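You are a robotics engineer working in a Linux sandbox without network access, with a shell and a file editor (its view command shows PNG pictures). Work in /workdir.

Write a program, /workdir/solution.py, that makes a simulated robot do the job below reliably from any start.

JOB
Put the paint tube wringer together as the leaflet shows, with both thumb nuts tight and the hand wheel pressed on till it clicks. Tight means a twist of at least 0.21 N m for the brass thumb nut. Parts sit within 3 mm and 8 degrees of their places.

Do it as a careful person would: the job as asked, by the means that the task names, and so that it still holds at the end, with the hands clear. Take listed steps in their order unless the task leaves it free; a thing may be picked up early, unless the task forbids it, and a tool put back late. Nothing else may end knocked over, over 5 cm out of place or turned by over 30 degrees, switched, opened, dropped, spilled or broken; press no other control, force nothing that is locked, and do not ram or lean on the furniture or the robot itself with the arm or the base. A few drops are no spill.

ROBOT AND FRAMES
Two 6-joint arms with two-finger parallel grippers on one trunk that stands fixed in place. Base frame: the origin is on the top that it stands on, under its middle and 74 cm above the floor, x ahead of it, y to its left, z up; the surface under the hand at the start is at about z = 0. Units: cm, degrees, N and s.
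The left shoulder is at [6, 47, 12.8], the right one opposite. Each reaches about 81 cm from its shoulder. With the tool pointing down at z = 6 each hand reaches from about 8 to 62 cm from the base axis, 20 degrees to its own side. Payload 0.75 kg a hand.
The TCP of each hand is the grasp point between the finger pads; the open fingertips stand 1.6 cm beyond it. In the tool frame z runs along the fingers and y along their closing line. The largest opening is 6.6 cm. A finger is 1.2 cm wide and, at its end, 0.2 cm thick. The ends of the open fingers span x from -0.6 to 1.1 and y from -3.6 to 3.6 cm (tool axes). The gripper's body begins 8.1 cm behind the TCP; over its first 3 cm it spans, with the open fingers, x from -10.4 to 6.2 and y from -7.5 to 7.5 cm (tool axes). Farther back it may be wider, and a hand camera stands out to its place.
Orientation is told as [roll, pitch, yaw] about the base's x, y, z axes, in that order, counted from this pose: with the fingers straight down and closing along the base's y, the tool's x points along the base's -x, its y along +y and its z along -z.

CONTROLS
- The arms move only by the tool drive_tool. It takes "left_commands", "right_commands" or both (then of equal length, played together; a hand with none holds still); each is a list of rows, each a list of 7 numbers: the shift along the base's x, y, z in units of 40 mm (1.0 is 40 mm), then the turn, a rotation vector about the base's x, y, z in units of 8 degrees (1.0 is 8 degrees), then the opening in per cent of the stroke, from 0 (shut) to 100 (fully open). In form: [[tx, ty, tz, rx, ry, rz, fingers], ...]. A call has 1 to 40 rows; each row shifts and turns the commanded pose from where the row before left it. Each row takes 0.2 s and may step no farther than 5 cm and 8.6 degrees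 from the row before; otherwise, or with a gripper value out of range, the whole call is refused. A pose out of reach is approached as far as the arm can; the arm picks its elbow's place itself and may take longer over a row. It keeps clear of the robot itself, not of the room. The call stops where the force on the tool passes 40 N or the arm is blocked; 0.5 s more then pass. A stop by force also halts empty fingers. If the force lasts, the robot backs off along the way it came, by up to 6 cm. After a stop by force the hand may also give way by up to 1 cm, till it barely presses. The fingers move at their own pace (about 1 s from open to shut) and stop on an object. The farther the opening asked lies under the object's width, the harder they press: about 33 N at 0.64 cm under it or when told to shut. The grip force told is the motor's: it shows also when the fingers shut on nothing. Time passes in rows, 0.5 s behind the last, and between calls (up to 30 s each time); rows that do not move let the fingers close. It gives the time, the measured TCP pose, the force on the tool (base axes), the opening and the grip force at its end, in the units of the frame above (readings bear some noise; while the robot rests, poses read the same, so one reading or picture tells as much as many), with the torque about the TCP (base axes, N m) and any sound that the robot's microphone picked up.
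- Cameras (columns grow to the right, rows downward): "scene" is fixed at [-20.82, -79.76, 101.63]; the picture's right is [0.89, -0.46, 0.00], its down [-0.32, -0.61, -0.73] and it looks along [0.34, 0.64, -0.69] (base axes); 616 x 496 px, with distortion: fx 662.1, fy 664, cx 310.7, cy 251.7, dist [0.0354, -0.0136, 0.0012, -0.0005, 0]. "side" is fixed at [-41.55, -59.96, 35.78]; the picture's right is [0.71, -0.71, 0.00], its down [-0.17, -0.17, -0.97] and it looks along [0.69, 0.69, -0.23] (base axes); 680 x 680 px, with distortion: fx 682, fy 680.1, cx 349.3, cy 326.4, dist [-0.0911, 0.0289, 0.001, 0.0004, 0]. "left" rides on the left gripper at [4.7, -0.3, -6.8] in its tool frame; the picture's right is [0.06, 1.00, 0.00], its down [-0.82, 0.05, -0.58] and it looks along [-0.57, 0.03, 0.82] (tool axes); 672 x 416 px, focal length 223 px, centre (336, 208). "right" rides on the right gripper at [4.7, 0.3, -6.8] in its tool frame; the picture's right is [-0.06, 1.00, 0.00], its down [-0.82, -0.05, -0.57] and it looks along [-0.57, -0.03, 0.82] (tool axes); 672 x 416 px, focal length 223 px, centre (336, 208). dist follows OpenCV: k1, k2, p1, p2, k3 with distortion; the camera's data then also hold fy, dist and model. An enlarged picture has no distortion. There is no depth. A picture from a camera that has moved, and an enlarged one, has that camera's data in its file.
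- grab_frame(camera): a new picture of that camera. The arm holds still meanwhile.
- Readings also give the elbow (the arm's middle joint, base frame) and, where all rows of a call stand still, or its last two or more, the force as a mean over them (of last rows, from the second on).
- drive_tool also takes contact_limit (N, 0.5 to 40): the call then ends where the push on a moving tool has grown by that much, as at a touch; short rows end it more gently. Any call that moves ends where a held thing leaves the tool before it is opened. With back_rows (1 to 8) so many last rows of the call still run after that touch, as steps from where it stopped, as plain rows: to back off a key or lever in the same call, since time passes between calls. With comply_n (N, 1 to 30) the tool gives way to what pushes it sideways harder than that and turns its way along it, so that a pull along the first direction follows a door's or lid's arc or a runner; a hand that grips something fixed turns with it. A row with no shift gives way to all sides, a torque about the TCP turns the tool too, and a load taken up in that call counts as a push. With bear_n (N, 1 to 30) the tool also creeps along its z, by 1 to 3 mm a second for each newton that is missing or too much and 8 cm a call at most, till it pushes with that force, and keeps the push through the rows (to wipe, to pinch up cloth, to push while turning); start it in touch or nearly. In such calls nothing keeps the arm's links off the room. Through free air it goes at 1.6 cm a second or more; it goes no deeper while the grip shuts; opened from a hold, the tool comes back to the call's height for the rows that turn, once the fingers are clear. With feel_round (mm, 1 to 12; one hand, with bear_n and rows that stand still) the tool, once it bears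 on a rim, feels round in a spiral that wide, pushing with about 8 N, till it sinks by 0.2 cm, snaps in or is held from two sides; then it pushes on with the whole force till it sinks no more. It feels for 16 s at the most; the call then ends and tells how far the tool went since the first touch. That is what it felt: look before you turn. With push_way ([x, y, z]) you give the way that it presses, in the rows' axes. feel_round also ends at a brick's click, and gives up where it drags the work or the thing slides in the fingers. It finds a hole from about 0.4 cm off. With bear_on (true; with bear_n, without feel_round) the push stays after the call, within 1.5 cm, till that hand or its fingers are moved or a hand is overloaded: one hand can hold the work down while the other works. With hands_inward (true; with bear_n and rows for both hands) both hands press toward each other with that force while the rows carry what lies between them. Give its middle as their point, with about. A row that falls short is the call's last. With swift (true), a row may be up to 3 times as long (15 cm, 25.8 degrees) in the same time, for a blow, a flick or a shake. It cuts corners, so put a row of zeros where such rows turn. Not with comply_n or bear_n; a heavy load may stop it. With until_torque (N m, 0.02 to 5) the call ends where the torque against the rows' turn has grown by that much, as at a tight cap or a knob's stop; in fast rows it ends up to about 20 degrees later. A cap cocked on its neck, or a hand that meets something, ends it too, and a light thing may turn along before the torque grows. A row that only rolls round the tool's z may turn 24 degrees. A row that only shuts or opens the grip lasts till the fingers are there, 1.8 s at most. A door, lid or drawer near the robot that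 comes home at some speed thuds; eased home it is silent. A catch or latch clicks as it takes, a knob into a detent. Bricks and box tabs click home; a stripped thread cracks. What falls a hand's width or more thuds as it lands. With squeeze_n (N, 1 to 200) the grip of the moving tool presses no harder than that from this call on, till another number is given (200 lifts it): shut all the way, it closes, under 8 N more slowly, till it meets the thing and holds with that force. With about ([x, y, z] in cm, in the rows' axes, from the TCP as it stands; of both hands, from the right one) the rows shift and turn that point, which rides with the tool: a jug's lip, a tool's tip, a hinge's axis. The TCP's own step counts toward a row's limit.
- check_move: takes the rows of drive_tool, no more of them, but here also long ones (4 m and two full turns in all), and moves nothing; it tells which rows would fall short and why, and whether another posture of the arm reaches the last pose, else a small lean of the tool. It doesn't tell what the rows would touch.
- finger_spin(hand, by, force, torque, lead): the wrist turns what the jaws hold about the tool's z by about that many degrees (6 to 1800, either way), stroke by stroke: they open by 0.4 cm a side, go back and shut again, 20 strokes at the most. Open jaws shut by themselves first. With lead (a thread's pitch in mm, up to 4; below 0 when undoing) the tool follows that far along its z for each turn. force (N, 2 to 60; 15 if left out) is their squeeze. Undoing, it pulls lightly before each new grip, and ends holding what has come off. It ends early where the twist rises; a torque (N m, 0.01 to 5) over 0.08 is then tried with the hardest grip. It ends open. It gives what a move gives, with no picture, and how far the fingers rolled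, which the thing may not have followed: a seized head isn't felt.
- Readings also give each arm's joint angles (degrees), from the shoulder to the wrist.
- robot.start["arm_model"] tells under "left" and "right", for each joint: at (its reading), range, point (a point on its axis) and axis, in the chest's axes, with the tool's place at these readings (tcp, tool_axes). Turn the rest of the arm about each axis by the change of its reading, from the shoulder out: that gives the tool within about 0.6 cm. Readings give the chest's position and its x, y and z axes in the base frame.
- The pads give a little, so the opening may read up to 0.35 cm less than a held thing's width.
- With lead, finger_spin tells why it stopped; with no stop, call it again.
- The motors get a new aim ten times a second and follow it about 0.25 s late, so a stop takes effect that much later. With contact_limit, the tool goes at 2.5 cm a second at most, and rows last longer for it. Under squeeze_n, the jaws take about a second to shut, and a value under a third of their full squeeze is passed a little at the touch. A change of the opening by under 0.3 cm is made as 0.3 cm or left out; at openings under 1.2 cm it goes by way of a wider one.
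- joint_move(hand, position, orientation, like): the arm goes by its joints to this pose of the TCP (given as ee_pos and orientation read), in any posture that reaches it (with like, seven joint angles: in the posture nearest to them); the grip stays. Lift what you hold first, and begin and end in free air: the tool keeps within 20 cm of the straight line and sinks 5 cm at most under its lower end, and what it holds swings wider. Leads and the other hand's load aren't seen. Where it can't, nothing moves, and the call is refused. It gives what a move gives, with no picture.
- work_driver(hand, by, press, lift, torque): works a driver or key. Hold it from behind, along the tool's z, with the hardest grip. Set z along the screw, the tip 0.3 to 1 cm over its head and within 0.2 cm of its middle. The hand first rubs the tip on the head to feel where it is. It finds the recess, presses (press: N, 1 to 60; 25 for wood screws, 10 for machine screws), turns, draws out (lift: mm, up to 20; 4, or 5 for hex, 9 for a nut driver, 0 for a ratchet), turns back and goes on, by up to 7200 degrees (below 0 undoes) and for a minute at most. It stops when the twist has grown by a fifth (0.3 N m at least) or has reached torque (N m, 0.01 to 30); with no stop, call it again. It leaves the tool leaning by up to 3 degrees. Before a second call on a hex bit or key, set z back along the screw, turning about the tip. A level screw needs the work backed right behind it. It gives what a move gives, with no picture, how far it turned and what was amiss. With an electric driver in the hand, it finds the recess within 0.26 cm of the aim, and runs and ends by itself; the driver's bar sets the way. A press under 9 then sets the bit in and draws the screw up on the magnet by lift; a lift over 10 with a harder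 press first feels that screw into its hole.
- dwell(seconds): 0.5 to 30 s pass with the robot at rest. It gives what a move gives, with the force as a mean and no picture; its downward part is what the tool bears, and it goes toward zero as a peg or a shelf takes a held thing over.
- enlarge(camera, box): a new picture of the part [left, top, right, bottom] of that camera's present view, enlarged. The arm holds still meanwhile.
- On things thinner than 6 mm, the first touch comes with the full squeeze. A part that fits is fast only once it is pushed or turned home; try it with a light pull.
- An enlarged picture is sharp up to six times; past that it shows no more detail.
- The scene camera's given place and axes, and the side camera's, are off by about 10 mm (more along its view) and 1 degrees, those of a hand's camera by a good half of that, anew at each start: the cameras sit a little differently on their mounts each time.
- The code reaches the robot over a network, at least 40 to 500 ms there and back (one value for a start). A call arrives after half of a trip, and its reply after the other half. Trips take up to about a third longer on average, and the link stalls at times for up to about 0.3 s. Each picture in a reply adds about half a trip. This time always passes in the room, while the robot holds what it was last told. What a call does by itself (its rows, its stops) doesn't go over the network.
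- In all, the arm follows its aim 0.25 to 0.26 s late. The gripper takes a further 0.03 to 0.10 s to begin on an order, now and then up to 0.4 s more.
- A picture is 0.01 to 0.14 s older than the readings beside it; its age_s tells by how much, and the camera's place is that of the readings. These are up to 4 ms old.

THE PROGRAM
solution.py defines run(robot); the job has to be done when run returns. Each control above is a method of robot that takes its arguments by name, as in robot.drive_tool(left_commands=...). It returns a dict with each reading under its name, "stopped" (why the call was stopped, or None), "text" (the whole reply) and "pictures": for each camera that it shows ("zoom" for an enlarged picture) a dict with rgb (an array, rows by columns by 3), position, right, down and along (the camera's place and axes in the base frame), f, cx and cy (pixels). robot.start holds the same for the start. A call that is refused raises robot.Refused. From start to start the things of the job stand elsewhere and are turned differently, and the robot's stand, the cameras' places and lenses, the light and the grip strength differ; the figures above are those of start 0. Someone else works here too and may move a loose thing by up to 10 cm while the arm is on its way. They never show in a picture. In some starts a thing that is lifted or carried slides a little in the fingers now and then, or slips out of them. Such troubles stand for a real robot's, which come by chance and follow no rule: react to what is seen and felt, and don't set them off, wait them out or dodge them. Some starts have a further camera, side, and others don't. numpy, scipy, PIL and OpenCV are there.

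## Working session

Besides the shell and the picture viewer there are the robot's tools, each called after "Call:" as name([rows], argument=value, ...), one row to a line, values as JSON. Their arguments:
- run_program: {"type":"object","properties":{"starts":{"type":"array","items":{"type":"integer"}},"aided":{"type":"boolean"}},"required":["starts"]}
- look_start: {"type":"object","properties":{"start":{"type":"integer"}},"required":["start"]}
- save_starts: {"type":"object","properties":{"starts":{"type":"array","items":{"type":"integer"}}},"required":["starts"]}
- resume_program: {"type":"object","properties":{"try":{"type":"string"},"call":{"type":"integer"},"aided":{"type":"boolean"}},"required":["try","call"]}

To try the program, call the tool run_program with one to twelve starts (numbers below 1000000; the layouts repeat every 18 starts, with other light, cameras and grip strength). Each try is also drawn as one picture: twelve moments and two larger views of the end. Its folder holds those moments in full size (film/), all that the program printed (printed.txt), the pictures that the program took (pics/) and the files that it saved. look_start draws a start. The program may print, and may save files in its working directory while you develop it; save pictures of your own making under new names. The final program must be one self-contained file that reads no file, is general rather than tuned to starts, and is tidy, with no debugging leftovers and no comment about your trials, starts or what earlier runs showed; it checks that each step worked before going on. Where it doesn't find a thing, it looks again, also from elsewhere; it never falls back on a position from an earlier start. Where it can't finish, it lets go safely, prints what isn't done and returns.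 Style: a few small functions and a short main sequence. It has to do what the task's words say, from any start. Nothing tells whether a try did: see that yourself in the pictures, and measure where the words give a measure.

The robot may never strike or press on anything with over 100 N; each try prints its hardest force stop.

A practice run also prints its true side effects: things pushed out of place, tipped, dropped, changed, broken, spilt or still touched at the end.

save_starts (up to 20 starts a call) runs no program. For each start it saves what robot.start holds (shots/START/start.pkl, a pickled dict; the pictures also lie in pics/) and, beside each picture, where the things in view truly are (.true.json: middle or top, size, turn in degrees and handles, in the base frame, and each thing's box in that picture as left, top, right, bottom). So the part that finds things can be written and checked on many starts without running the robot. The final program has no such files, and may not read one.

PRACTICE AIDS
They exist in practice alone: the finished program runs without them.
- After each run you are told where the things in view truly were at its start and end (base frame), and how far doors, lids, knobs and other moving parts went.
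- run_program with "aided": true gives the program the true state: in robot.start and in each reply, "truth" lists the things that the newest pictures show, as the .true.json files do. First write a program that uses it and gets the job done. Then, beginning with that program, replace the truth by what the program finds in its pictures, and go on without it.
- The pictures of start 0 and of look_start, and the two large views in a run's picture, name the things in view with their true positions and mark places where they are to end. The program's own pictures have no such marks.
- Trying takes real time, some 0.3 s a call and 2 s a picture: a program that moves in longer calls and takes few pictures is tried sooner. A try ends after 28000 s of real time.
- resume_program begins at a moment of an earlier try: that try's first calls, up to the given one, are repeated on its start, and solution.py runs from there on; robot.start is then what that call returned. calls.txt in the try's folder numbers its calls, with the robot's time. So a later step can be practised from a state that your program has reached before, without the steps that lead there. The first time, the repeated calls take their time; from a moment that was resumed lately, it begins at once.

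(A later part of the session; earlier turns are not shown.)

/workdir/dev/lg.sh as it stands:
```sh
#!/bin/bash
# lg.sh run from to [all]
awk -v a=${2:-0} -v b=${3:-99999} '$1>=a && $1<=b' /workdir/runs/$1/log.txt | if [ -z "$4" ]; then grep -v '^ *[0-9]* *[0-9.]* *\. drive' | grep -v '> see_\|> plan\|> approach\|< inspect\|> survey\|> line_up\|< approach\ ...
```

```bash
cd /workdir; cat src/f_see.py; cat src/c_shapes.py
```

```text
# ---------------------------------------------------------------- finding the parts

FLAT, LEANING = leeway((1, 1, 0.35), (1.5, 1.5, 10)), leeway((1, 1, 0.4), 14)


def widened(doubt, distance):
    return doubt + np.diag([distance ** 2, distance ** 2, 0, 0, 0, 0])


def ways_to_lie(bench, kind, points, lies):
    return [pose(lift * Z) @ bench.lying(kind, p, R) for R in kind.headings(lies) for p in points for lift in {0, kind.cradle}]


def could_lie(bench, view, part, T):
    """Whether what shows at T could be the part, and is not inside something else."""
    into, half = bench.obstacles(part)
    return distances(T[None, :3, 3], (into[2:], half[2:]))[0] > 0.3 and bench.sunk(part, T) < 0.9 and part.looks_right(view, T)


def spots(bench, view, part, lies):
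    """Places where a wide view seems to show the part, the likeliest first."""
    kind, bare = part.kind, copy.copy(view)
    bare.cover = []
    grid = np.vstack([box(range(1, 56, 7), range(-42, 43, 7), (1,)), apply(bench.frame, box((-3.5, 3.5), (-4, 4), (1,)))])
    ranked, _ = rank(bare, kind.shape, ways_to_lie(bench, kind, grid[bare.shows(grid)], lies), widened(FLAT, 4))
    chosen, allowed = [], functools.partial(could_lie, bench, view, part)
    for _, T in ranked[:300]:
        if len(chosen) < 8 and all(np.linalg.norm(T[:3, 3] - C[:3, 3]) > 2 for C in chosen) and allowed(T):
            chosen.append(T)
    near = box((0, -0.5, 0.5), (0, -0.5, 0.5), (0,))
    fits = [search(view, kind.shape, [pose(shift) @ T for shift in near], FLAT, 3, allowed) for T in chosen]
    return [T[:3, 3] for agrees, T in sorted(fits, key=lambda r: -r[0]) if agrees > 0.35][:3]


def inspect(bench, hand, part, spot, reach=1.2, least=0.46):
    """Looks closely at a spot. If the part lies there, however it may be turned, its pose is noted."""
    kind, before = part.kind, [] if part.pose is None else [part.pose]
    view = hand.look(spot, kind.shape.radius + reach, bench.cover(part))
    allowed = functools.partial(could_lie, bench, view, part)
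    agrees = 0.0
    for lies, doubt, margin in ((kind.rests, FLAT, 0), (kind.rests[:1] + kind.leans, LEANING, 0.03)):
        guesses = [ways_to_lie(bench, kind, [spot], [lie]) for lie in lies] + [before] * len(before)
        found = best(search(view, kind.shape, poses, widened(doubt, reach), 4, allowed) for poses in guesses)
        if found[0] > agrees + margin:
            agrees, part.pose = found
        if agrees > 0.75:
            break
    if agrees < least + kind.plain:
        part.pose = None
    return part.pose is not None


def survey(bench, parts):
    """Looks over the table, from more and more places, till these parts are found."""
    left, right = bench.hands.values()
    first = [(left, 32, 26), (right, 14, 26), (right, 30, 30), (left, 14, 22)]
    again = [(hand, y, x) for y, x in ((22, 38), (20, 18), (6, 30), (36, 22)) for hand in (right, left)]
    for _ in first + again:
        missing = sorted((part for part in parts if part.pose is None), key=lambda part: -part.kind.shape.radius)
        if not missing:
            return
        n, bench.looks = bench.looks, bench.looks + 1
        hand, y, x = (first + again)[n % len(first + again)]
        visit(bench, hand, station(hand, y, x))
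        view = hand.look(apply(hand.tool, [-6, 0, 31]), 18)
        for part in missing:
            view.cover[1:] = bench.cover(part)
            lies = part.kind.rests[:1 if n < len(first) else None] + part.kind.leans[:1]
            any(inspect(bench, hand, part, spot, least=0.58 - 0.008 * min(n, 12)) for spot in spots(bench, view, part, lies))


def see_held(bench, hand):
    """Sees how the part sits in the fingers, and gives how far that is from where it was thought to be."""
    kind, tool, before = hand.part.kind, hand.tool, hand.held
    view = hand.look(apply(tool, before[:3, 3]), kind.shape.radius + 0.6, bench.cover())
    doubt = leeway((0.5, 0.15, 0.5), (2, 8, 2 if kind.axis is None else 6), tool[:3, :3])
    for sizes in ([0], [0, -1, 1], [0, -1, 1, -2, 2, -3, 3]):
        guesses = [tool @ pose(before[:3, 3] + [0, 0, 0.3 * z], turn(Y, 10 * a) @ before[:3, :3]) for z in sizes for a in sizes]
        agrees, T = search(view, kind.shape, guesses, doubt * (1 + max(sizes)))
        if agrees > 0.58:
            break
    if agrees < 0.4:
        raise Mishap('it does not show in the fingers')
    hand.held = inv(tool) @ T
    return np.linalg.norm(apply(hand.held, kind.keys) - apply(before, kind.keys), axis=1).max()


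def see_frame(bench, hand, newest=None):
    """Sees where the frame stands from this hand, with the plate on it or without. The newest part may be in it already."""
    cover = [(p.kind.shape, T) for p, T in bench.known() if not p.fitted] + ([(hand.part.kind.shape, hand.load)] if hand.part else [])
    inside = [(p.kind.shape, p.place) for p in bench.parts if (p.fitted or p is newest) and p.kind is not PLATE]
    shapes = FRAME.holding(inside), BRIDGED_FRAME.holding(inside)
    for radius, shifts, yaws, doubt in ((9 if hand.side > 0 else 13, [0], (0, -4, 4), leeway((0.8, 0.8, 0.3), (1, 1, 3))),
                                        (20, (0, -6, 6), range(-30, 31, 5), leeway((4, 4, 0.3), (1, 1, 4)))):
        view = hand.look(apply(bench.frame, [SLOT_X, 0, 6]), radius, cover)
        guesses = [bench.frame @ pose(shift, turn(Z, yaw)) for shift in box(shifts, shifts, [0]) for yaw in yaws]
        least = 0.6 * len(shown(view, shapes[0], bench.frame))
        agrees, T = best(search(view, shape, guesses, doubt, allowed=lambda T: len(shown(view, shapes[0], T)) > least) for shape in shapes)
        if agrees > 0.48:
            bench.frame = T
            return
    raise Mishap('the frame does not show where it stood')
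# ---------------------------------------------------------------- the wringer's shapes (cm)

BOARD_TOP, BASE_TOP, SLOT_FLOOR, POST_TOP, STUD_TOP = 0.6, 2.0, 5.2, 10.5, 12.3
SLOT_X, POST_Y, STUD_X, DOWEL_X = 1.95, 4.5, 1.5, -3.45


def frame_shape(*more):
    """Its origin lies on the table, under the middle of its base."""
    rounding = [(0.38 * (1 - np.cos(a)), BASE_TOP - 0.38 * (1 - np.sin(a))) for a in np.radians(np.arange(0, 91, 22.5))] + [(0, BOARD_TOP)]
    bodies = [np.vstack([box((i - 6.42, 6.42 - i), (i - 7.51, 7.51 - i), (z - 1e-4,)) for i, z in rounding])]
    for s in (1, -1):
        y = s * POST_Y
        bodies.append(box((SLOT_X - 0.645, SLOT_X + 0.645), (y - 0.495, y + 0.495), (BASE_TOP, SLOT_FLOOR)))
        for e in (1, -1):
            bodies.append(np.vstack([box(SLOT_X + e * np.array([0.645, 2.19]), (y - 0.495, y + 0.495), (BASE_TOP, POST_TOP - 0.23)),
                                     box(SLOT_X + e * np.array([0.83, 2.19]), (y - 0.41, y + 0.41), (POST_TOP,))]))
        bodies.append(lathe([(POST_TOP, 0.29), (STUD_TOP - 0.13, 0.29), (STUD_TOP - 0.01, 0.2)], (SLOT_X - s * STUD_X, y), 24))
        bodies.append(lathe([(BASE_TOP, 0.39), (3.07, 0.39), (3.38, 0.28)], (DOWEL_X, s * 1.6), 24))
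    shape = Shape([*bodies, *more], 0.15)
    shape.keep(shape.points[:, 2] > BASE_TOP - 0.39)
    return shape


@functools.cache
def fingers_shape(width):
    """Both fingers at this opening, in the tool's axes. Only their ends have edges that are worth comparing."""
    def section(s, x, y, z):
        return box(x, s * (width / 2 + np.array(y)), (z,))
    ends = [np.vstack([section(s, (-0.145, 0.855), (0, 0.144), 1.6), section(s, (-1.8, 1.76), (0.46, 2.21), -3)]) for s in (1, -1)]
    roots = [np.vstack([section(s, (-1.5, 1.7), (0.35, 1.9), -2), section(s, (-2.6, 3), (0.2, 4), -6.5)]) for s in (1, -1)]
    shape = Shape(ends, 0.1, plain=roots)
    shape.keep(shape.points[:, 2] > -1.6)
    return shape


def block_shape():
    """The flanges run along x."""
    body = np.vstack([box((-0.6, 0.6), (-0.565, 0.565), (-0.6, 0.6)), box((-0.5, 0.5), (-0.565, 0.565), (-0.7, 0.7))])
    flange = np.vstack([box((-1.05, 1.05), (0.565,), (-0.35, 0.35)), box((-1.05, 1.05), (0.645, 0.875), (-0.43, 0.43))])
    return Shape([body, flange, -flange], 0.05)


def nut_shape():
    bodies = [lathe([(-0.7, 0.99), (-0.3, 0.99)]), lathe([(-0.3, 1.32), (-0.2, 1.385), (0.6, 1.385), (0.7, 1.33)])]
    return Shape(bodies, 0.06, holes=[((0, 0, 0.7), 0.32, 1), ((0, 0, -0.7), 0.41, -1)])


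def wheel_shape():
    bodies, a = [lathe([(-1.5, 1.0), (0.2, 1.0)])], np.radians(np.r_[-15:16:5, 165:196:5])
    for b in a + np.arange(6)[:, None] * np.pi / 6:
        r = 2.32 + 0.074 * np.cos(12 * a)
        bodies.append(np.vstack([np.c_[(r - i) * np.cos(b), (r - i) * np.sin(b), 0 * b + z] for z, i in ((0.1, 0.19), (0.3, 0), (1.3, 0), (1.5, 0.19))]))
    return Shape(bodies, 0.08)


def roller_shape(stub):
    """It lies along y, the stub toward -y."""
    bodies = [lathe([(-3.3, 1.08), (-3.21, 1.24), (3.21, 1.24), (3.3, 1.08)]), lathe([(-3.9, 0.78), (3.9, 0.78)]), lathe([(-5.6, 0.6), (5.6, 0.6)])]
    bodies += stub * [lathe([(5.6, 0.39), (7.15, 0.39), (7.28, 0.3)])]
    return Shape([b @ turn(X, 90).T for b in bodies], 0.1)


def plate_shape():
    return Shape([box((-2.3, 2.3), (-5.7, 5.7), (-0.4, 0.4))], 0.1, holes=[((-s * STUD_X, s * POST_Y, 0.4 * u), 0.375, u) for s in (1, -1) for u in (1, -1)])


def bed_shape():
    return Shape([box((-1.7, 1.7), (-2.8, 2.8), (-2.4, 2.4))], 0.1, holes=[((0, y, -2.4), 0.45, -1) for y in (-1.6, 1.6)])


def leaflet_shape():
    """The printed face of the easel; its origin lies on the table, under the ridge."""
    return Shape([np.vstack([box((-9.65, -9.5), (-21, 21), (0,)), box((0, 0.15), (-21, 21), (26.5,))])], 0.5)


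FRAME, LEAFLET = frame_shape(), leaflet_shape()
BRIDGED_FRAME = frame_shape(plate_shape().corners + [SLOT_X, 0, POST_TOP + 0.4])


# ---------------------------------------------------------------- the parts

FINGERTIP, WIDEST = 1.6, 6.6
Grip = collections.namedtuple('Grip', 'pose width cost final')


def grips(across, width, depths, leans, final=(), middle=0 * Z):
    """Tool poses in a part's axes. The fingers close across one axis, lean about it, and reach some depth past the middle.
    With the final leans, the best first, the part can be fitted."""
    found = []
    for y, lean, depth in itertools.product((across, -across), leans, depths):
        z = turn(across, lean) @ -Z
        cost = depths.index(depth) + (abs(lean - final[0]) / 15 if lean in final else 0)
        found.append(Grip(pose(middle + (depth - FINGERTIP) * z, np.c_[np.cross(y, z), y, z]), width, cost, lean in final))
    return found


def spins(axis, count):
    return [turn(axis, 360 * k / count) for k in range(count)]


@dataclasses.dataclass(eq=False)
class Kind:
    shape: Shape
    twins: list  # turns that leave it looking the same
    rests: list  # how it can lie on a flat top, the right way up first
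    leans: list  # how else it may be found lying
    grips: list
    keys: list  # its points that first meet the frame
    entry: float  # how far short of its place they meet it
    play: float  # how closely they have to be lined up
    axis: np.ndarray = None  # set if its turn about this axis doesn't matter
    loose: float = 0.0  # how far short of its place it stays till it is screwed or pressed home
    cradle: float = 0.0  # how far its cradles hold it off the board
    plain: float = 0.0  # how much better a picture has to agree with it, as any corner looks somewhat like it

    def height(self, R):
        return -(self.shape.corners @ R[2]).min()

    def headings(self, lies):
        """The given ways of lying at all headings that look different."""
        found = []
        for R in [H @ L for L in lies for H in spins(Z, 48 if self.shape.radius > 4 else 24)]:
            if not found or np.einsum('fij,tij->ft', found, R @ np.array(self.twins)).max() < 2.999:
                found.append(R)
        return found

    def align(self, R, to):
        """Orientation R, turned as little as will make the part look as it does at orientation to."""
        to = max((to @ S for S in self.twins), key=lambda W: (W * R).sum())
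        return to if self.axis is None else onto(R @ self.axis, to @ self.axis) @ R


UPRIGHT, ROUND, HALF = np.eye(3), range(-165, 181, 15), range(-75, 91, 15)
FLIPS = [UPRIGHT, turn(Z, 180), turn(X, 180), turn(Y, 180)]
ROLLER = dict(rests=[UPRIGHT], leans=[], grips=grips(X, 2.48, [0.9, 0.6], range(-30, 31, 10), (0, -10, 10)),
              keys=[(0, -POST_Y, -0.6), (0, POST_Y, -0.6)], play=0.1, axis=Y, cradle=0.55)
BRASS_ROLLER = Kind(roller_shape(True), [UPRIGHT], entry=5.3, **ROLLER)
STEEL_ROLLER = Kind(roller_shape(False), spins(Z, 2), entry=2.7, **ROLLER)
BLOCK = dict(shape=block_shape(), twins=FLIPS, rests=[UPRIGHT, turn(X, 90), turn(Y, 90)], leans=[turn(X, 28), turn(Y, 28)],
             grips=grips(Y, 1.75, [0.4, 0.15], HALF, (0, -15, 15, -30, 30)) + grips(X, 2.1, [0.4, 0.15], HALF),
             keys=[(-1, 0, -0.7), (1, 0, -0.7)], play=0.1)
SPACER_BLOCK, PRESSURE_BLOCK = Kind(entry=4.1, **BLOCK), Kind(entry=1.5, **BLOCK)
PLATE = Kind(plate_shape(), spins(Z, 2), [UPRIGHT, turn(X, 90), turn(X, 180)], [turn(Y, a) for a in (25, 50, 70, 110, 130, 155)] + [turn(X, 20), turn(X, 160)],
             grips(X, 4.6, [0.9, 0.4, 0.1], ROUND, (0, -15, 15)) + grips(X, 4.6, [-0.2], range(-135, 136, 90)),
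             keys=[(-STUD_X, POST_Y, -0.4), (STUD_X, -POST_Y, -0.4)], entry=1.8, play=0.05, cradle=0.8, plain=0.08)
NUT = Kind(nut_shape(), spins(Z, 24), [UPRIGHT, turn(X, 90), turn(X, 180)], [turn(X, 20), turn(X, 52)],
           grips(X, 2.77, [0.55, 0.3], ROUND, (0,), 0.2 * Z) + grips(X, 2.77, [0.55], (-135, 135), (), -0.25 * Z),
           keys=[(0, 0, -0.7)], entry=1.0, play=0.035, axis=Z, loose=0.45)
BED = Kind(bed_shape(), spins(Z, 2), [UPRIGHT, turn(X, 90), turn(Y, 90), turn(X, 180)], [turn(axis, a) for axis in (X, Y) for a in (25, 65, 115, 155)],
           grips(Y, 5.6, [0], [-15], (-15,), 0.9 * Z) + grips(Y, 5.6, [0, -0.7], ROUND) + grips(X, 3.4, [0, -0.7], ROUND),
           keys=[(0, -1.6, -2.4), (0, 1.6, -2.4)], entry=1.4, play=0.05, plain=0.17)
WHEEL = Kind(wheel_shape(), spins(Z, 12), [UPRIGHT, turn(X, 90) @ turn(Z, -15), turn(X, 180)],
             [turn(X, tilt) @ turn(Z, roll) for tilt, roll in ((53, 0), (53, 15), (90, -5), (90, 5))],
             [g._replace(pose=pose(R=turn(Z, 15)) @ g.pose, final=g.final and g.pose[2, 0] > 0) for g in  # the camera has to see its face
              grips(X, 4.7, [0.5], ROUND, (-45,), 0.8 * Z) + grips(X, 4.7, [0.6], (-135, 135), (), 0.45 * Z)],
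             keys=[(0, 0, -1.5)], entry=1.6, play=0.04, axis=Z, loose=0.45)


@dataclasses.dataclass(eq=False)
class Part:
    name: str
    kind: Kind
    place: np.ndarray  # where it belongs, in the frame's axes
    tint: tuple = ((0.9, 0.85), (1.6, 9))  # the least and the most of red over green, and of green over blue
    hand: str = 'left'  # which hand fits it
    pose: np.ndarray = None  # where it was last seen lying
    fitted: bool = False  # it has been seen in its place, or has clicked into it
    tight: bool = False
    tries: tuple = ()  # the tool poses from which it has been approached since it was last taken

    @property
    def done(self):
        return self.fitted and (self.tight or self.kind is not NUT)

    def tried(self, T):
        """How often it has been approached in vain with the tool near pose T."""
        return sum(np.linalg.norm((T - P)[:3, 3]) < 2 and (T[:3, :3] * P[:3, :3]).sum() > 2.85 for P in self.tries)

    def looks_right(self, view, T):
        """Whether most of the part would be in view at T, and its colour shows there."""
        points = apply(T, 0.7 * self.kind.shape.points[::5])
        seen = view.shows(points)
        if seen.mean() < 0.55:
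            return False
        colour = sample(view.tone, view.project(points[seen])[None])[0].mean(0)
        return (colour[:2] / colour[1:] > self.tint[0]).all() and (colour[:2] / colour[1:] < self.tint[1]).all()


def leaflet_steps():
    """The parts in the leaflet's order."""
    def in_slot(height, y=0.0):
        return pose([SLOT_X, y, SLOT_FLOOR + height])
    sides = (-POST_Y, POST_Y)
    return [Part('brass roller', BRASS_ROLLER, in_slot(0.6), ((0.9, 1.11), (1.6, 9))),
            *[Part('white spacer block', SPACER_BLOCK, in_slot(1.9, y), ((0.9, 0.85), (1.22, 9))) for y in sides],
            Part('steel roller', STEEL_ROLLER, in_slot(3.2), ((0.9, 0.85), (1.22, 1.11))),
            *[Part('red pressure block', PRESSURE_BLOCK, in_slot(4.5, y), ((1.22, 0.85), (9, 9))) for y in sides],
            Part('bridge plate', PLATE, pose([SLOT_X, 0, POST_TOP + 0.4])),
            *[Part('thumb nut', NUT, pose([SLOT_X - np.sign(y) * STUD_X, y, POST_TOP + 1.5])) for y in sides],
            Part('tube bed', BED, pose([DOWEL_X, 0, BASE_TOP + 2.4])),
            Part('hand wheel', WHEEL, in_slot(0.6, -7.2) @ pose(R=turn(X, 90) @ turn(Z, -15)), hand='right')]
```

```bash
cd /workdir; cat src/g_pick.py; cat src/e_cal.py
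```

```text
# ---------------------------------------------------------------- picking up and setting down

GAP, STANDOFF = 0.5, 6.5  # room beside each finger, and how far back the hand looks before it takes something
STEEPEST = 52  # how far a hand may lean


def visit(bench, hand, T):
    """Takes a hand to T, once the other is out of the way."""
    for other in bench.hands.values():
        if other is not hand and other.tool[1, 3] * other.side < 26:
            other.travel(station(other))
    hand.travel(T)


def strain(hand, T, opening, obstacles, fingers=True):
    """How awkward it is for the hand to come to T and stand there; infinite where it can't."""
    tilt = between(T[:3, 2], -Z)
    if tilt > STEEPEST or not hand.reaches(T):
        return np.inf
    points, wanted = hand_points(opening)
    q, back, room = hand.solve(T), hand.within(backed(T, STANDOFF), REACH), 1.0
    for P in (T, back, (back + hand.within(above(back))) / 2):
        room = min(room, (distances(apply(P, points), obstacles) / wanted)[(wanted > 1.5) | fingers].min())
        if room < 0.3:
            return np.inf
    return tilt / 30 + (q[5] / 2.5) ** 2 + (q[2] < 0.6) + 4 * (1 - room)


def fitting_strain(bench, hand, part, grip):
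    if hand.name != part.hand or not grip.final:
        return np.inf
    T = bench.frame @ part.place @ grip.pose
    return strain(hand, T, grip.width + GAP, bench.obstacles(part), fingers=False) if hand.reaches(backed(T, -2)) else np.inf


def ways_to_take(bench, part, T):
    """Each way to take the part lying at T, the best first: (cost, whether it can be fitted so, hand, grip, the part's pose for it)."""
    obstacles, ways = bench.obstacles(part), []
    for hand, grip in itertools.product(bench.hands.values(), part.kind.grips):
        later = None
        for P in [T @ pose(R=S) for S in part.kind.twins]:
            now = strain(hand, P @ grip.pose, min(grip.width + 2 * GAP, WIDEST), obstacles)
            if now < np.inf:
                later = later or fitting_strain(bench, hand, part, grip)
                ways.append((now + grip.cost + min(later, 20) + 8 * max(0, part.tried(P @ grip.pose) - 1), later < np.inf, hand, grip, P))
    return sorted(ways, key=lambda way: way[0])


def free_spots(bench, part):
    """Flat places with room round them, the best for passing from hand to hand first."""
    into, half = bench.obstacles(part)
    grid, ring = box(range(8, 45, 2), range(-30, 25, 2), (0,)), lathe([(0, part.kind.shape.radius + 1)], sides=12)
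    grid = np.array([p + Z * bench.floor(p) for p in grid if len({bench.floor(p + r) for r in ring}) == 1])
    room = distances(grid + Z, (into[2:], half[2:])) - part.kind.shape.radius
    far = np.max([np.linalg.norm(grid - hand.shoulder, axis=1) for hand in bench.hands.values()], axis=0)
    order = np.argsort(far.clip(55) - 1.5 * room.clip(max=5))
    return grid[order[room[order] > min(1.5, room.max() - 0.5)]]


def ways_to_leave(kind, grip):
    """The ways of lying that a part in this grip can be left in, and how it has to lean for each. A small one rights itself."""
    for rest in kind.rests:
        down = rest @ grip.pose[:3, 2]
        spare = np.clip(between(down, -Z) - 36, 0, 24) * (kind.shape.radius < 3 and rest is kind.rests[0])
        leaning = turn(unit(np.cross(down, -Z) + 1e-12), spare) @ rest
        lowest = (apply(grip.pose, hand_points(grip.width)[0]) @ leaning[2]).min() + kind.height(leaning)
        if between(down, -Z) - spare < STEEPEST and lowest > 0.07:
            yield rest, leaning


def leads_on(bench, part, T):
    """Whether the part, lying at T, could be taken and fitted, or at least be turned more upright."""
    return any(cost < 6 or any(rest[2, 2] > T[2, 2] + 0.5 for rest, _ in ways_to_leave(part.kind, grip))
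               for cost, _, _, grip, _ in ways_to_take(bench, part, T))


def place_to_leave(bench, hand, part, grip, rest, leaning):
    """Where a part in this grip can be let go, leaning so, to lie as rest and be taken from there to good purpose."""
    kind, obstacles = part.kind, bench.obstacles(part)
    options = [(strain(hand, bench.lying(kind, spot, H @ leaning) @ grip.pose, min(grip.width + 2 * GAP, WIDEST), obstacles) + 0.3 * n, spot, H)
               for n, spot in enumerate(free_spots(bench, part)[:40:3]) for H in spins(Z, 12)]
    for cost, spot, H in sorted(options, key=lambda option: option[0])[:80]:
        if cost < np.inf and leads_on(bench, part, bench.lying(kind, spot, H @ rest)):
            return bench.lying(kind, spot, H @ leaning)
    return None


def plan(bench, part):
    """The hand and grip to take the part with, the part's pose for that grip, and where to set it down (None if it can be fitted).
    There may be no such plan."""
    ways = ways_to_take(bench, part, pose(max(bench.sunk(part, part.pose), 0) * Z) @ part.pose)
    if ways and ways[0][1]:
        return *ways[0][2:], None
    distinct = {(hand, id(grip)): (hand, grip, P) for _, _, hand, grip, P in reversed(ways)}
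    moves = [(hand, grip, P, *lie) for _, _, hand, grip, P in ways if distinct[hand, id(grip)][2] is P for lie in ways_to_leave(part.kind, grip)]
    for rest in part.kind.rests:
        for hand, grip, P, _, leaning in [move for move in moves if move[3] is rest][:6]:
            T = place_to_leave(bench, hand, part, grip, rest, leaning)
            if T is not None:
                return hand, grip, P, T
    return None


def way_to_rake(bench, part):
    """The hand, the tool's pose behind the part or on top of it, and the stroke that draws the part into the open."""
    into, half = obstacles = bench.obstacles(part)
    middle, points, options = part.pose[:3, 3], apply(part.pose, part.kind.shape.points), []
    for way in np.array(spins(Z, 12)) @ X:
        room = [min(3, distances(points + d * way, (into[2:], half[2:])).min()) for d in range(5)]
        far = max(58, min(np.linalg.norm(middle + 4 * way - hand.shoulder) for hand in bench.hands.values()))
        gain = 2 * np.mean(room) + 8 * min(0, min(room) - room[0]) + 5 * bool(ways_to_take(bench, part, pose(4 * way) @ part.pose)) - far
        line = points[abs((points - middle) @ np.cross(Z, way)) < 0.6]
        behind = ((middle - line) @ way).max() + 0.8
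        for back, height, extra in ((behind, bench.floor(middle - behind * way), 0), (0, line[:, 2].max(), 5)):
            tip = np.r_[(middle - back * way)[:2], height + 0.6]
            for hand, H, pitch in itertools.product(bench.hands.values(), spins(Z, 12), (0, -35, 35)):
                T, stroke = backed(pose(tip, H @ downward(pitch=pitch)), FINGERTIP), (4 + 1.5 * bool(back)) * way
                cost = sum(strain(hand, pose(t * stroke) @ T, 0, obstacles) for t in (0, 1))
                again = sum(np.linalg.norm((T - P)[:3, 3]) < 1 for P in part.tries)
                options.append((cost + extra + 4 * again - gain, hand, T, stroke))
    cost, *way = min(options, key=lambda option: option[0])
    if cost == np.inf:
        part.pose = None
        raise Mishap('no hand can get at it')
    return way


def rake(bench, part):
    """Draws a part that can't be taken as it lies into the open, with the shut fingers bearing lightly on what is under them."""
    for _ in range(2):
        seen, (hand, T, stroke) = part.pose, way_to_rake(bench, part)
        hand.opening = 0
        visit(bench, hand, backed(T, STANDOFF))
        if not inspect(bench, hand, part, seen[:3, 3]):  # the fingers may hide it
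            break
        if plan(bench, part):
            return
    part.tries += (T,)
    hand.move(T, pace=1.2)
    hand.bear(-Z, 4, 3)
    hand.drive([hand.solve(pose(t * stroke) @ hand.tool) + hand.slack for t in np.arange(1, 41) / 40], bear_n=3, push_way=[0, 0, -1])
    hand.sense()
    hand.move(backed(hand.tool, STANDOFF), pace=2)
    hand.set_fingers(WIDEST)
    inspect(bench, hand, part, seen[:3, 3] + 0.7 * stroke, 4)


def approach(bench, part):
    """Brings a hand over the part, looking for it again till it lies where the plan has it."""
    for _ in range(8):
        survey(bench, [part])
        if part.pose is None:
            raise Mishap('it is not to be seen')
        way = plan(bench, part)
        if way is None:
            rake(bench, part)
            continue
        hand, grip, P, later = way
        hand.opening = min(grip.width + 2 * GAP, WIDEST)
        part.tries += (P @ grip.pose,)
        visit(bench, hand, backed(P @ grip.pose, STANDOFF))
        spot = part.pose[:3, 3]
        if inspect(bench, hand, part, spot) or inspect(bench, hand, part, spot, 4):
            seen = pose(part.pose[:3, 3], part.kind.align(P[:3, :3], part.pose[:3, :3]))
            change = twist(inv(P) @ seen)
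            if np.linalg.norm(change[:3]) < 1.5 and np.linalg.norm(change[3:]) < 0.15:
                return hand, grip, seen, later
    raise Mishap('it keeps lying elsewhere')


def grasp(bench, hand, part, grip, P):
    """Comes down over the part, which lies at pose P, and shuts the fingers on it."""
    kind, T = part.kind, P @ grip.pose
    clear = FINGERTIP - apply(inv(grip.pose), kind.shape.corners)[:, 2].min() + 0.5
    hand.move(backed(T, clear), pace=2)
    view = hand.look(P[:3, 3], kind.shape.radius + 1, bench.cover(part))
    agrees, seen = search(view, kind.shape, [P], leeway((0.4, 0.4, 0.15), 1.5))
    if agrees < 0.4:
        raise Mishap('it has moved')
    T = pose(seen[:3, 3] - P[:3, 3]) @ T
    if np.linalg.norm((inv(T) @ hand.tool)[:2, 3]) > 0.2:
        hand.nudge([Z], apply(T, [Z]), T[:3, 2], 0.12)
    hand.move(T, pace=1.2)
    hand.set_fingers(0)
    hand.held, part.pose = inv(hand.tool) @ pose(seen[:3, 3], P[:3, :3]), None
    hand.held[1, 3] = inv(grip.pose)[1, 3]
    if not -0.5 < hand.width - grip.width < 0.4:
        part.pose = seen
        raise Mishap('the fingers did not close on it')
    hand.part, hand.grip, part.tries, bench.looks = part, grip, (), 0


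def way_in(bench, part):
    return bench.frame[:3, 1] if part.kind is WHEEL else -bench.frame[:3, 2]


def draw_out(bench, hand):
    """Draws the held part back the way it goes in, if it is near its place. Tells whether it is free of the frame."""
    part, start = hand.part, hand.tool
    if np.linalg.norm((bench.frame @ part.place - hand.load)[:3, 3]) > part.kind.entry + 2:
        return True
    hand.bear(-way_in(bench, part), part.kind.entry + 2, 6)
    return np.linalg.norm((hand.tool - start)[:3, 3]) > part.kind.entry


def set_down(bench, hand, P):
    """Leaves the held part at pose P."""
    part = hand.part
    R = P[:3, :3] @ hand.grip.pose[:3, :3]
    hand.travel(pose(3 * Z) @ P @ hand.grip.pose)
    see_held(bench, hand)
    T = bench.lying(part.kind, P[:3, 3], R @ hand.held[:3, :3]) @ inv(hand.held)
    hand.move(pose(0.05 * Z) @ T, pace=1.2)
    part.pose = hand.tool @ hand.held
    hand.let_go(min(hand.width + 2 * GAP, WIDEST))
    hand.move(backed(hand.tool, STANDOFF), pace=2)
    inspect(bench, hand, part, part.pose[:3, 3])


def fetch(bench, part):
    """Gets the part into the hand that fits it, in a grip that suits its place."""
    for _ in range(5):
        hand, grip, P, later = approach(bench, part)
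        grasp(bench, hand, part, grip, P)
        if not draw_out(bench, hand):
            raise Mishap('it sticks in the frame')
        hand.move(pose(4 * Z) @ hand.tool, pace=2)
        see_held(bench, hand)
        if later is None:
            return
        set_down(bench, hand, later)
    raise Mishap('it could not be brought into a fitting grip')


# ---------------------------------------------------------------- the bench

@functools.cache
def hand_points(opening):
    """Points over the hand's skin in the tool's axes, and how much room each should have."""
    def skin(x, y, z, step):
        return box(*[np.linspace(a, b, int((b - a) / step) + 2) for a, b in (x, y, z)])
    depth = np.array([0, 0.4, 0.9, 1.6, 2.4, 3.4, 4.6, 6, 7.5])
    sections = [box(np.array([-1, 0, 1]) * min(0.6 + 0.32 * d, 2.6), s * (opening / 2 + np.array([0.08 * d, 0.2 + 0.44 * d])), (FINGERTIP - d,))
                for d in depth for s in (1, -1)]
    body = np.vstack([skin((-2.6, 2.6), (-7.5, 7.5), (-10.3, -7.6), 1.5), skin((3, 6.2), (-1, 1), (-8.6, -6.7), 1.5),
                      skin((-11, -4), (-2.6, 2.6), (-13.7, -9.6), 2), skin((-3.5, 3.5), (-3.5, 3.5), (-23, -11), 4)])
    return np.vstack(sections + [body]), np.r_[np.repeat(0.25 + 0.12 * depth, 12), np.full(len(body), 2.0)]


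class Bench:
    """The robot's hands and what is known of the things before them."""

    def __init__(self, robot):
        self.hands = {'left': Hand(robot, self.listen, 'left', 1), 'right': Hand(robot, self.listen, 'right', -1)}
        self.parts, self.frame, self.leaflet = leaflet_steps(), None, None
        self.looks = 0  # wide looks over the table since a part was last taken

    def listen(self, sounds):
        """Notes the wheel's click. It may come late, during any call of either hand."""
        held = self.hands['right'].part
        if held and held.kind is WHEEL and re.search('snap|click', sounds):
            held.fitted = True

    def known(self, but=None):
        return [(p, self.frame @ p.place if p.fitted else p.pose) for p in self.parts if p is not but and (p.fitted or p.pose is not None)]

    def cover(self, but=None):
        return [(p.kind.shape, T) for p, T in self.known(but)] + [(FRAME, self.frame), (LEAFLET, self.leaflet)]

    def floor(self, point):
        """The height of the flat top under a point."""
        x, y, _ = apply(inv(self.frame), point)
        return BASE_TOP if abs(x) < 6.4 and abs(y) < 7.5 else BOARD_TOP if abs(x - 4) < 12 and abs(y) < 31 else 0.0

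    def lying(self, kind, point, R):
        return pose([point[0], point[1], self.floor(point) + kind.height(R)], R)

    def sunk(self, part, T):
        """How deep a part at pose T would reach into the table, the board or the frame's base."""
        into, half = self.obstacles(part)
        return -distances(apply(T, part.kind.shape.corners), (into[:3], half[:3])).min()

    def obstacles(self, but=None):
        """Boxes, as the poses of their middles and half their sizes. The table, the board and the frame's base come first."""
        F = self.frame
        boxes = [(pose(-5 * Z), (200, 200, 5)), (F @ pose([4, 0, BOARD_TOP - 5]), (12, 31, 5)),
                 (F, (6.5, 7.5, BASE_TOP)), (F @ pose([DOWEL_X, 0, 0]), (0.4, 2, 3.4)), (F @ pose([10, -24, 0]), (0.6, 0.6, 2.6)),
                 *[(F @ pose([SLOT_X, y, 0]), (2.2, 0.6, STUD_TOP)) for y in (-POST_Y, POST_Y)],
                 (self.leaflet @ pose([-4.6, 0, 13.2], turn(Y, 20)), (0.5, 21.5, 14.5)),
                 *[(pose(R=turn(Z, a)), (4.9, 2.9, 5.5)) for a in (0, 60, 120)], (pose([-1, 0, 0]), (4, 3.3, 40)),
                 *[(pose(hand.shoulder), (8, 8, 13)) for hand in self.hands.values()],
                 *[(T, abs(p.kind.shape.corners).max(0)) for p, T in self.known(but)]]
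        return np.array([inv(T) for T, _ in boxes]), np.array([half for _, half in boxes])


def distances(points, obstacles):
    """How far each point is from the nearest of the obstacles."""
    into, half = obstacles
    outside = abs(points @ into[:, :3, :3].transpose(0, 2, 1) + into[:, None, :3, 3]) - half[:, None]
    return (np.linalg.norm(outside.clip(0), axis=2) + outside.max(2).clip(max=0)).min(0)


# ---------------------------------------------------------------- getting to know the robot

def station(hand, y=32, x=26):
    return hand.within(pose([x, y * hand.side, 31], downward(-90 * hand.side)))


def find_fingers(view, shape, tool):
    """The pose at which the dark fingers really show, given the pose at which they should."""
    image, fits = np.log(view.smooth(1.4).mean(2)), []
    shifts = np.mgrid[-90:91:2, -90:91:2].reshape(2, -1).T
    for stretch in np.arange(-0.3, 0.3, 0.012):
        T = pose(stretch * (tool[:3, 3] - view.eye)) @ tool
        index = shown(view, shape, T)
        index = index[shape.facing(apply(inv(T), view.eye))[1][index] & (shape.points[index, 2] > 0.2)]
        uv, across, _ = trace(view, shape, T, index)
        outward = view.project(apply(T, (shape.points + 0.01 * (shape.n1 + shape.n2))[index])) - uv
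        across *= 3 * np.sign((outward * across).sum(1, keepdims=True))
        score = (sample(image, uv + across + shifts[:, None]) - sample(image, uv - across + shifts[:, None])).clip(-0.3, 0.3).mean(1)
        depth = (T[:3, 3] - view.eye) @ view.camera[:3, 2] + 1
        T = pose(view.camera[:3, :2] @ shifts[score.argmax()] * depth / view.f) @ T
        fits.append(fit(view, shape, T, leeway(1, 0.4), (10, 6, 4, 3), tool))
    return best(fits)


def learn_mount(hand):
    """Sees where the camera sits, by the fingers in its picture."""
    for y, least in ((32, 0.74), (24, 0.7), (38, 0.6)):
        hand.travel(station(hand, y))
        view = hand.look(apply(hand.tool, Z), 4.2)
        view.cover = []
        agrees, T = find_fingers(view, fingers_shape(round(hand.width, 2)), hand.tool)
        if agrees > least:
            hand.mount = inv(T) @ view.camera
            return
    raise Mishap(f'the {hand.name} camera does not show the fingers clearly')


def find_frame(bench):
    hand = bench.hands['left']
    for y in (32, 18, 4, 40):
        hand.travel(station(hand, y))
        view = hand.look(apply(hand.tool, [-20, 0, 31]), 22)
        guesses = [pose([x, y - d, 0], R) for x in range(12, 45, 8) for d in range(4, 45, 8) for R in spins(Z, 36)]
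        agrees, T = search(view, FRAME, guesses, leeway((5.5, 5.5, 1.5), (3, 3, 8)), keep=10)
        if agrees > 0.5:
            bench.frame = pose([*T[:2, 3], 0], onto(T[:3, 2], Z) @ T[:3, :3])
            return
    raise Mishap('the frame is not to be seen')


def learn_joints(bench, sightings):
    """Finds the joints' offsets and the frame's pose from (hand, its joints, its tool's pose in the frame's axes)."""
    def take(v):
        bench.frame = pose([v[0], v[1], 0], about(2, v[2]))
        bench.hands['left'].offsets, bench.hands['right'].offsets = v[3:9], v[9:]
        misses = [twist(inv(hand.at(q)) @ bench.frame @ T) / np.repeat([0.1, 0.004], 3) for hand, q, T in sightings]
        return np.concatenate([*misses, v[3:] / 0.03])
    take(least_squares(take, np.r_[bench.frame[:2, 3], rotvec(bench.frame[:3, :3])[2], np.zeros(12)], loss='soft_l1', f_scale=2).x)


def calibrate(bench):
    """Looks at the frame from several sides with each hand, and so learns how the joints' readings are off."""
    for hand in bench.hands.values():
        learn_mount(hand)
    find_frame(bench)
    sightings = []
    for hand, yaws in zip(bench.hands.values(), [(-90, -10, 60, -150, -50, 25), (90, 20, 140, 55, 115)]):
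        seen = len(sightings)
        for yaw in yaws:
            aside = turn(Z, yaw) @ [-3, 0, 0] if hand.side > 0 else [-4, -11, 0]
            hand.travel(pose(bench.frame[:3, 3] + aside + [0, 0, CRUISE], downward(yaw)))
            view = hand.look(apply(bench.frame, 3 * Z), 12)
            guesses = [bench.frame @ pose(z * Z, turn(Z, a)) for a in range(-8, 9, 4) for z in (-1.5, 0, 1.5)]
            agrees, T = search(view, FRAME, guesses, leeway((4, 4, 1.5), 4))
            if agrees > 0.62:
                sightings.append((hand, hand.q, inv(T) @ hand.tool))
                learn_joints(bench, sightings)
            if len(sightings) - seen == (4 if hand.side > 0 else 3):
                break
        if len(sightings) - seen < 2:
            raise Mishap(f'the {hand.name} camera does not show the frame clearly')
        hand.travel(station(hand))


def find_leaflet(bench):
    """Finds the leaflet's easel, to keep clear of it. Unseen, it is taken to stand right behind the board."""
    hand = bench.hands['right']
    for y in (-6, -14):
        hand.travel(pose([22, y, 24], downward()))
        view = hand.look(apply(hand.tool, Z), 99)
        guesses = [bench.frame @ pose([x, d, 0], turn(Z, a)) for x in range(26, 39, 3) for d in range(-18, 13, 5) for a in range(-12, 13, 4)]
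        agrees, bench.leaflet = search(view, LEAFLET, guesses, leeway((2.5, 3, 0.3), (0.5, 0.5, 3)))
        if agrees > 0.45:
            return
    bench.leaflet = bench.frame @ pose([27, -5, 0])
```

```bash
cd /workdir; dev/lg.sh 049_start157 273 345 | head -90; ls runs/049_start157 runs/049_start157/film
```

```text
 273 892.9 see PLATE 0.84 [32.17 16.86 6.4 ] rot [-3.4 0.3 4.9] #141
 273 892.9 < see_held 0.07 cpu 0.2
 273 892.9 CHECKPOINT holding bridge plate real 2420 cpu 380
 273 892.9 > slide_in left
 276 900.0 see FRAME 0.78 [23.9 4.07 0.01] rot [-0.2 0. 0.6] #142
 276 900.0 see BRIDGED 0.40 [23.72 4.04 -0.25] rot [ 1.9 -0.9 -0.5] #143
 278 904.4 see PLATE 0.85 [25.96 4.15 15.22] rot [-0.2 -0.4 0.5] #144
 278 904.4 < see_held 0.02 cpu 0.3
 280 907.0 see PLATE 0.82 [25.77 4.31 13.23] rot [-0.4 0.3 0.7] #145
 280 907.0 < see_held 0.03 cpu 0.2
 281 909.3 nudge [ 0.08 -0.18 0. 0.08 -0.18 0. ] -> [ 0. 0.02 -0. -0. 0.02 -0. ] 1 calls
 281 909.3 > creep_in left
 282 914.2 bear 5 [-0. -0.01 2.44] [-0.6 0. 0. ] -> [ 0.07 -0.14 -0.05] [-1.4 -0.3 -0.2] F [0.94, -1.11, 6.89] HEARD 
 282 914.2 < creep_in True cpu 0.0
 284 918.1 > check left bridge plate grip(w4.6 z[ 0. 0. -1.] p[0. 0. 0.7] True)
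 285 918.1 see FRAME 0.39 [23.88 4.04 0.03] rot [-0.1 -0. 0.3] #146
 285 918.1 see BRIDGED 0.79 [23.88 4.03 0.03] rot [-0. 0.2 0. ] #147
 286 918.1 see PLATE 0.74 [25.83 4. 10.85] rot [ 1.1 0.2 -0.1] #148
 286 918.1 < check True cpu 2.0
 286 918.1 CHECKPOINT before thumb nut real 2458 cpu 384
 286 918.1 > fetch thumb nut
 286 918.1 < plan (right,grip(w2.77 z[ 0. 0. -1.] p[0. 0. 1.25] True),[ 27.53 -29.94 0.73],[10. 8. 0.7]) cpu 5.3
 288 935.7 > inspect right thumb nut [ 27.53 -29.94 0.62]
 289 935.7 see NUT 0.78 [ 27.6 -29.88 0.79] rot [-0.5 0.9 0.7] #149 up [-0.02 -0.01 1. ] OK [0.78 0.31 0.42 0.78]
 289 935.7 > grasp right thumb nut grip(w2.77 z[ 0. 0. -1.] p[0. 0. 1.25] True) [ 27.6 -29.88 0.79]
 291 939.9 see NUT 0.77 [ 27.61 -29.89 0.71] rot [ 0.5 0.7 118.2] #150
 292 942.4 nudge [ 0.19 0.18 -0. ] -> [-0.02 0. 0. ] 1 calls
 296 947.5 see NUT 0.67 [ 27.91 -29.7 5.11] rot [ -0.7 0.2 118.3] #151
 296 947.5 < see_held 0.04 cpu 0.3
 296 947.5 > set_down right [10. 8. 0.7]
 298 954.4 see NUT 0.61 [10.1 7.76 2.32] rot [ -1.7 1.7 151.6] #152
 298 954.4 < see_held 0.01 cpu 0.2
 301 960.4 > inspect right thumb nut [10.18 7.75 0.59]
 302 960.4 see NUT 0.71 [10.23 7.72 0.58] rot [ -0.1 0.3 148.2] #153 up [-0. 0. 1.] OK [0.7 0.21 0.4 0.71 0.69 0.71 0.71 0.7 ]
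 302 960.4 < set_down None cpu 4.2
 302 960.4 < plan (left,grip(w2.77 z[ 0. 0. -1.] p[0. 0. 1.25] True),[10.23 7.72 0.7 ],None) cpu 2.0
 304 977.7 > inspect left thumb nut [10.23 7.72 0.58]
 305 977.7 see NUT 0.70 [10.17 7.83 0.7 ] rot [ 0.4 -0.6 151. ] #154 up [ 0.01 -0.01 1. ] OK [0.7 0.2 0.38 0.7 0.7 0.7 0.7 0.7 ]
 305 977.7 > grasp left thumb nut grip(w2.77 z[ 0. 0. -1.] p[0. 0. 1.25] True) [10.17 7.83 0.7 ]
 307 984.3 see NUT 0.66 [10.17 7.8 0.67] rot [ 0.7 0.2 -1.6] #155
 308 986.7 nudge [-0.22 -0.11 -0. ] -> [ 0.03 -0.08 -0. ] 1 calls
 312 991.7 see NUT 0.60 [10.2 7.57 4.9 ] rot [ 0.2 -0.1 0.2] #156
 312 991.7 < see_held 0.05 cpu 0.3
 312 991.7 CHECKPOINT holding thumb nut real 2565 cpu 402
 312 991.7 > slide_in left
 314 998.0 HEARD drive_tool thud
 314 998.0 DROPPED thumb nut [23.82 1.2 19. ]
 314 998.0 ! slide_in let fall on purpose
 314 998.0 CHECKPOINT mishap thumb nut real 2571 cpu 402
 314 998.0 > recover thumb nut
 319 1005.0 > check left thumb nut grip(w2.77 z[ 0. 0. -1.] p[0. 0. 1.25] True)
 320 1005.0 see FRAME 0.50 [23.77 4.04 -0.23] rot [-0.4 0.8 0.4] #157
 320 1005.0 see BRIDGED 0.78 [23.82 4.04 -0.1 ] rot [0.3 0.3 0.1] #158
 321 1005.0 see NUT 0.20 [27.27 -0.03 12.35] rot [-3.6 -0.2 -0.1] #159
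 321 1005.0 < check False cpu 2.6
 322 1016.4 > check left thumb nut grip(w2.77 z[ 0. 0. -1.] p[0. 0. 1.25] True)
 323 1016.4 see FRAME 0.51 [23.93 4.12 0.05] rot [0.5 0.3 0.1] #160
 323 1016.4 see BRIDGED 0.81 [23.86 4.2 -0.1 ] rot [0.6 0.2 0.1] #161
 324 1016.4 see NUT 0.19 [27.35 -0.55 11.82] rot [ 2.5 0.8 -0. ] #162
 324 1016.4 < check False cpu 2.1
 324 1016.4 < recover None cpu 4.8
 324 1016.4 CHECKPOINT before thumb nut real 2600 cpu 407
 324 1016.4 > fetch thumb nut
 328 1041.2 > inspect right thumb nut [22.78 3.13 2.54]
 329 1041.2 see NUT 0.81 [22.88 3.03 2.74] rot [0.1 0.2 0.1] #163 up [-0. 0. 1.] OK [0.81 0.39 0.47]
 329 1041.2 < survey None cpu 17.4
 329 1041.2 < plan (right,grip(w2.77 z[ 0. -0.5 -0.87] p[0. 0.52 1.11] False),[22.88 3.03 2.74],[10. 8. 0.7]) cpu 5.0
 330 1063.2 > inspect right thumb nut [22.88 3.03 2.74]
 331 1063.2 see NUT 0.80 [23.06 3.16 2.69] rot [-0.4 0.4 0.9] #164 up [-0.01 -0.01 1. ] OK [0.8 0.35 0.26 0.8 ]
 331 1063.2 > grasp right thumb nut grip(w2.77 z[ 0. -0.5 -0.87] p[0. 0.52 1.11] False) [23.06 3.16 2.69]
 333 1067.0 see NUT 0.73 [23.07 3.16 2.65] rot [-0.1 0.7 90.1] #165
 337 1072.5 see NUT 0.69 [23.1 3.33 6.56] rot [ 0. 0.8 89.7] #166
 337 1072.5 < see_held 0.04 cpu 0.3
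 337 1072.5 > set_down right [10. 8. 0.7]
 339 1081.3 see NUT 0.37 [9.31 8.11 3.14] rot [ -6.4 -4.1 -151.4] #167
 339 1081.3 see NUT 0.37 [9.3 8.23 3.05] rot [ -0.9 -7.1 -147.8] #168
 339 1081.3 see NUT 0.59 [9.92 7.61 3.49] rot [ 10.9 -54.7 -138.4] #169
 339 1081.3 < see_held 0.62 cpu 2.1
 342 1090.0 > inspect right thumb nut [10.06 7.96 1.19]
 343 1090.0 see NUT 0.79 [10.57 7.14 0.71] rot [ 0. -0.4 -0.5] #170 up [0.01 0. 1. ] OK [0.79 0.29 0.38 0.22]
 343 1090.0 < set_down None cpu 4.0
 343 1090.0 < plan (left,grip(w2.77 z[ 0. 0. -1.] p[0. 0. 1.25] True),[10.57 7.14 0.71],None) cpu 2.5
 345 1106.0 > inspect left thumb nut [10.57 7.14 0.71]
runs/049_start157:
calls.txt
ck_101.pkl
ck_109.pkl
ck_121.pkl
ck_131.pkl
ck_145.pkl
ck_153.pkl
ck_165.pkl
ck_190.pkl
ck_202.pkl
ck_227.pkl
ck_240.pkl
ck_250.pkl
ck_252.pkl
ck_262.pkl
ck_273.pkl
ck_286.pkl
ck_312.pkl
ck_314.pkl
ck_324.pkl
ck_352.pkl
ck_373.pkl
ck_393.pkl
ck_403.pkl
ck_411.pkl
ck_450.pkl
ck_458.pkl
ck_468.pkl
ck_523.pkl
ck_533.pkl
ck_574.pkl
ck_578.pkl
ck_648.pkl
ck_659.pkl
ck_79.pkl
ck_88.pkl
data.pkl
film
film.png
log.txt
ov
pics
printed.txt
solution.py

runs/049_start157/film:
00_0s.png
01_62s.png
02_111s.png
03_218s.png
04_360s.png
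05_568s.png
06_787s.png
07_1100s.png
08_1356s.png
09_1675s.png
10_1969s.png
11_2410s.png
```

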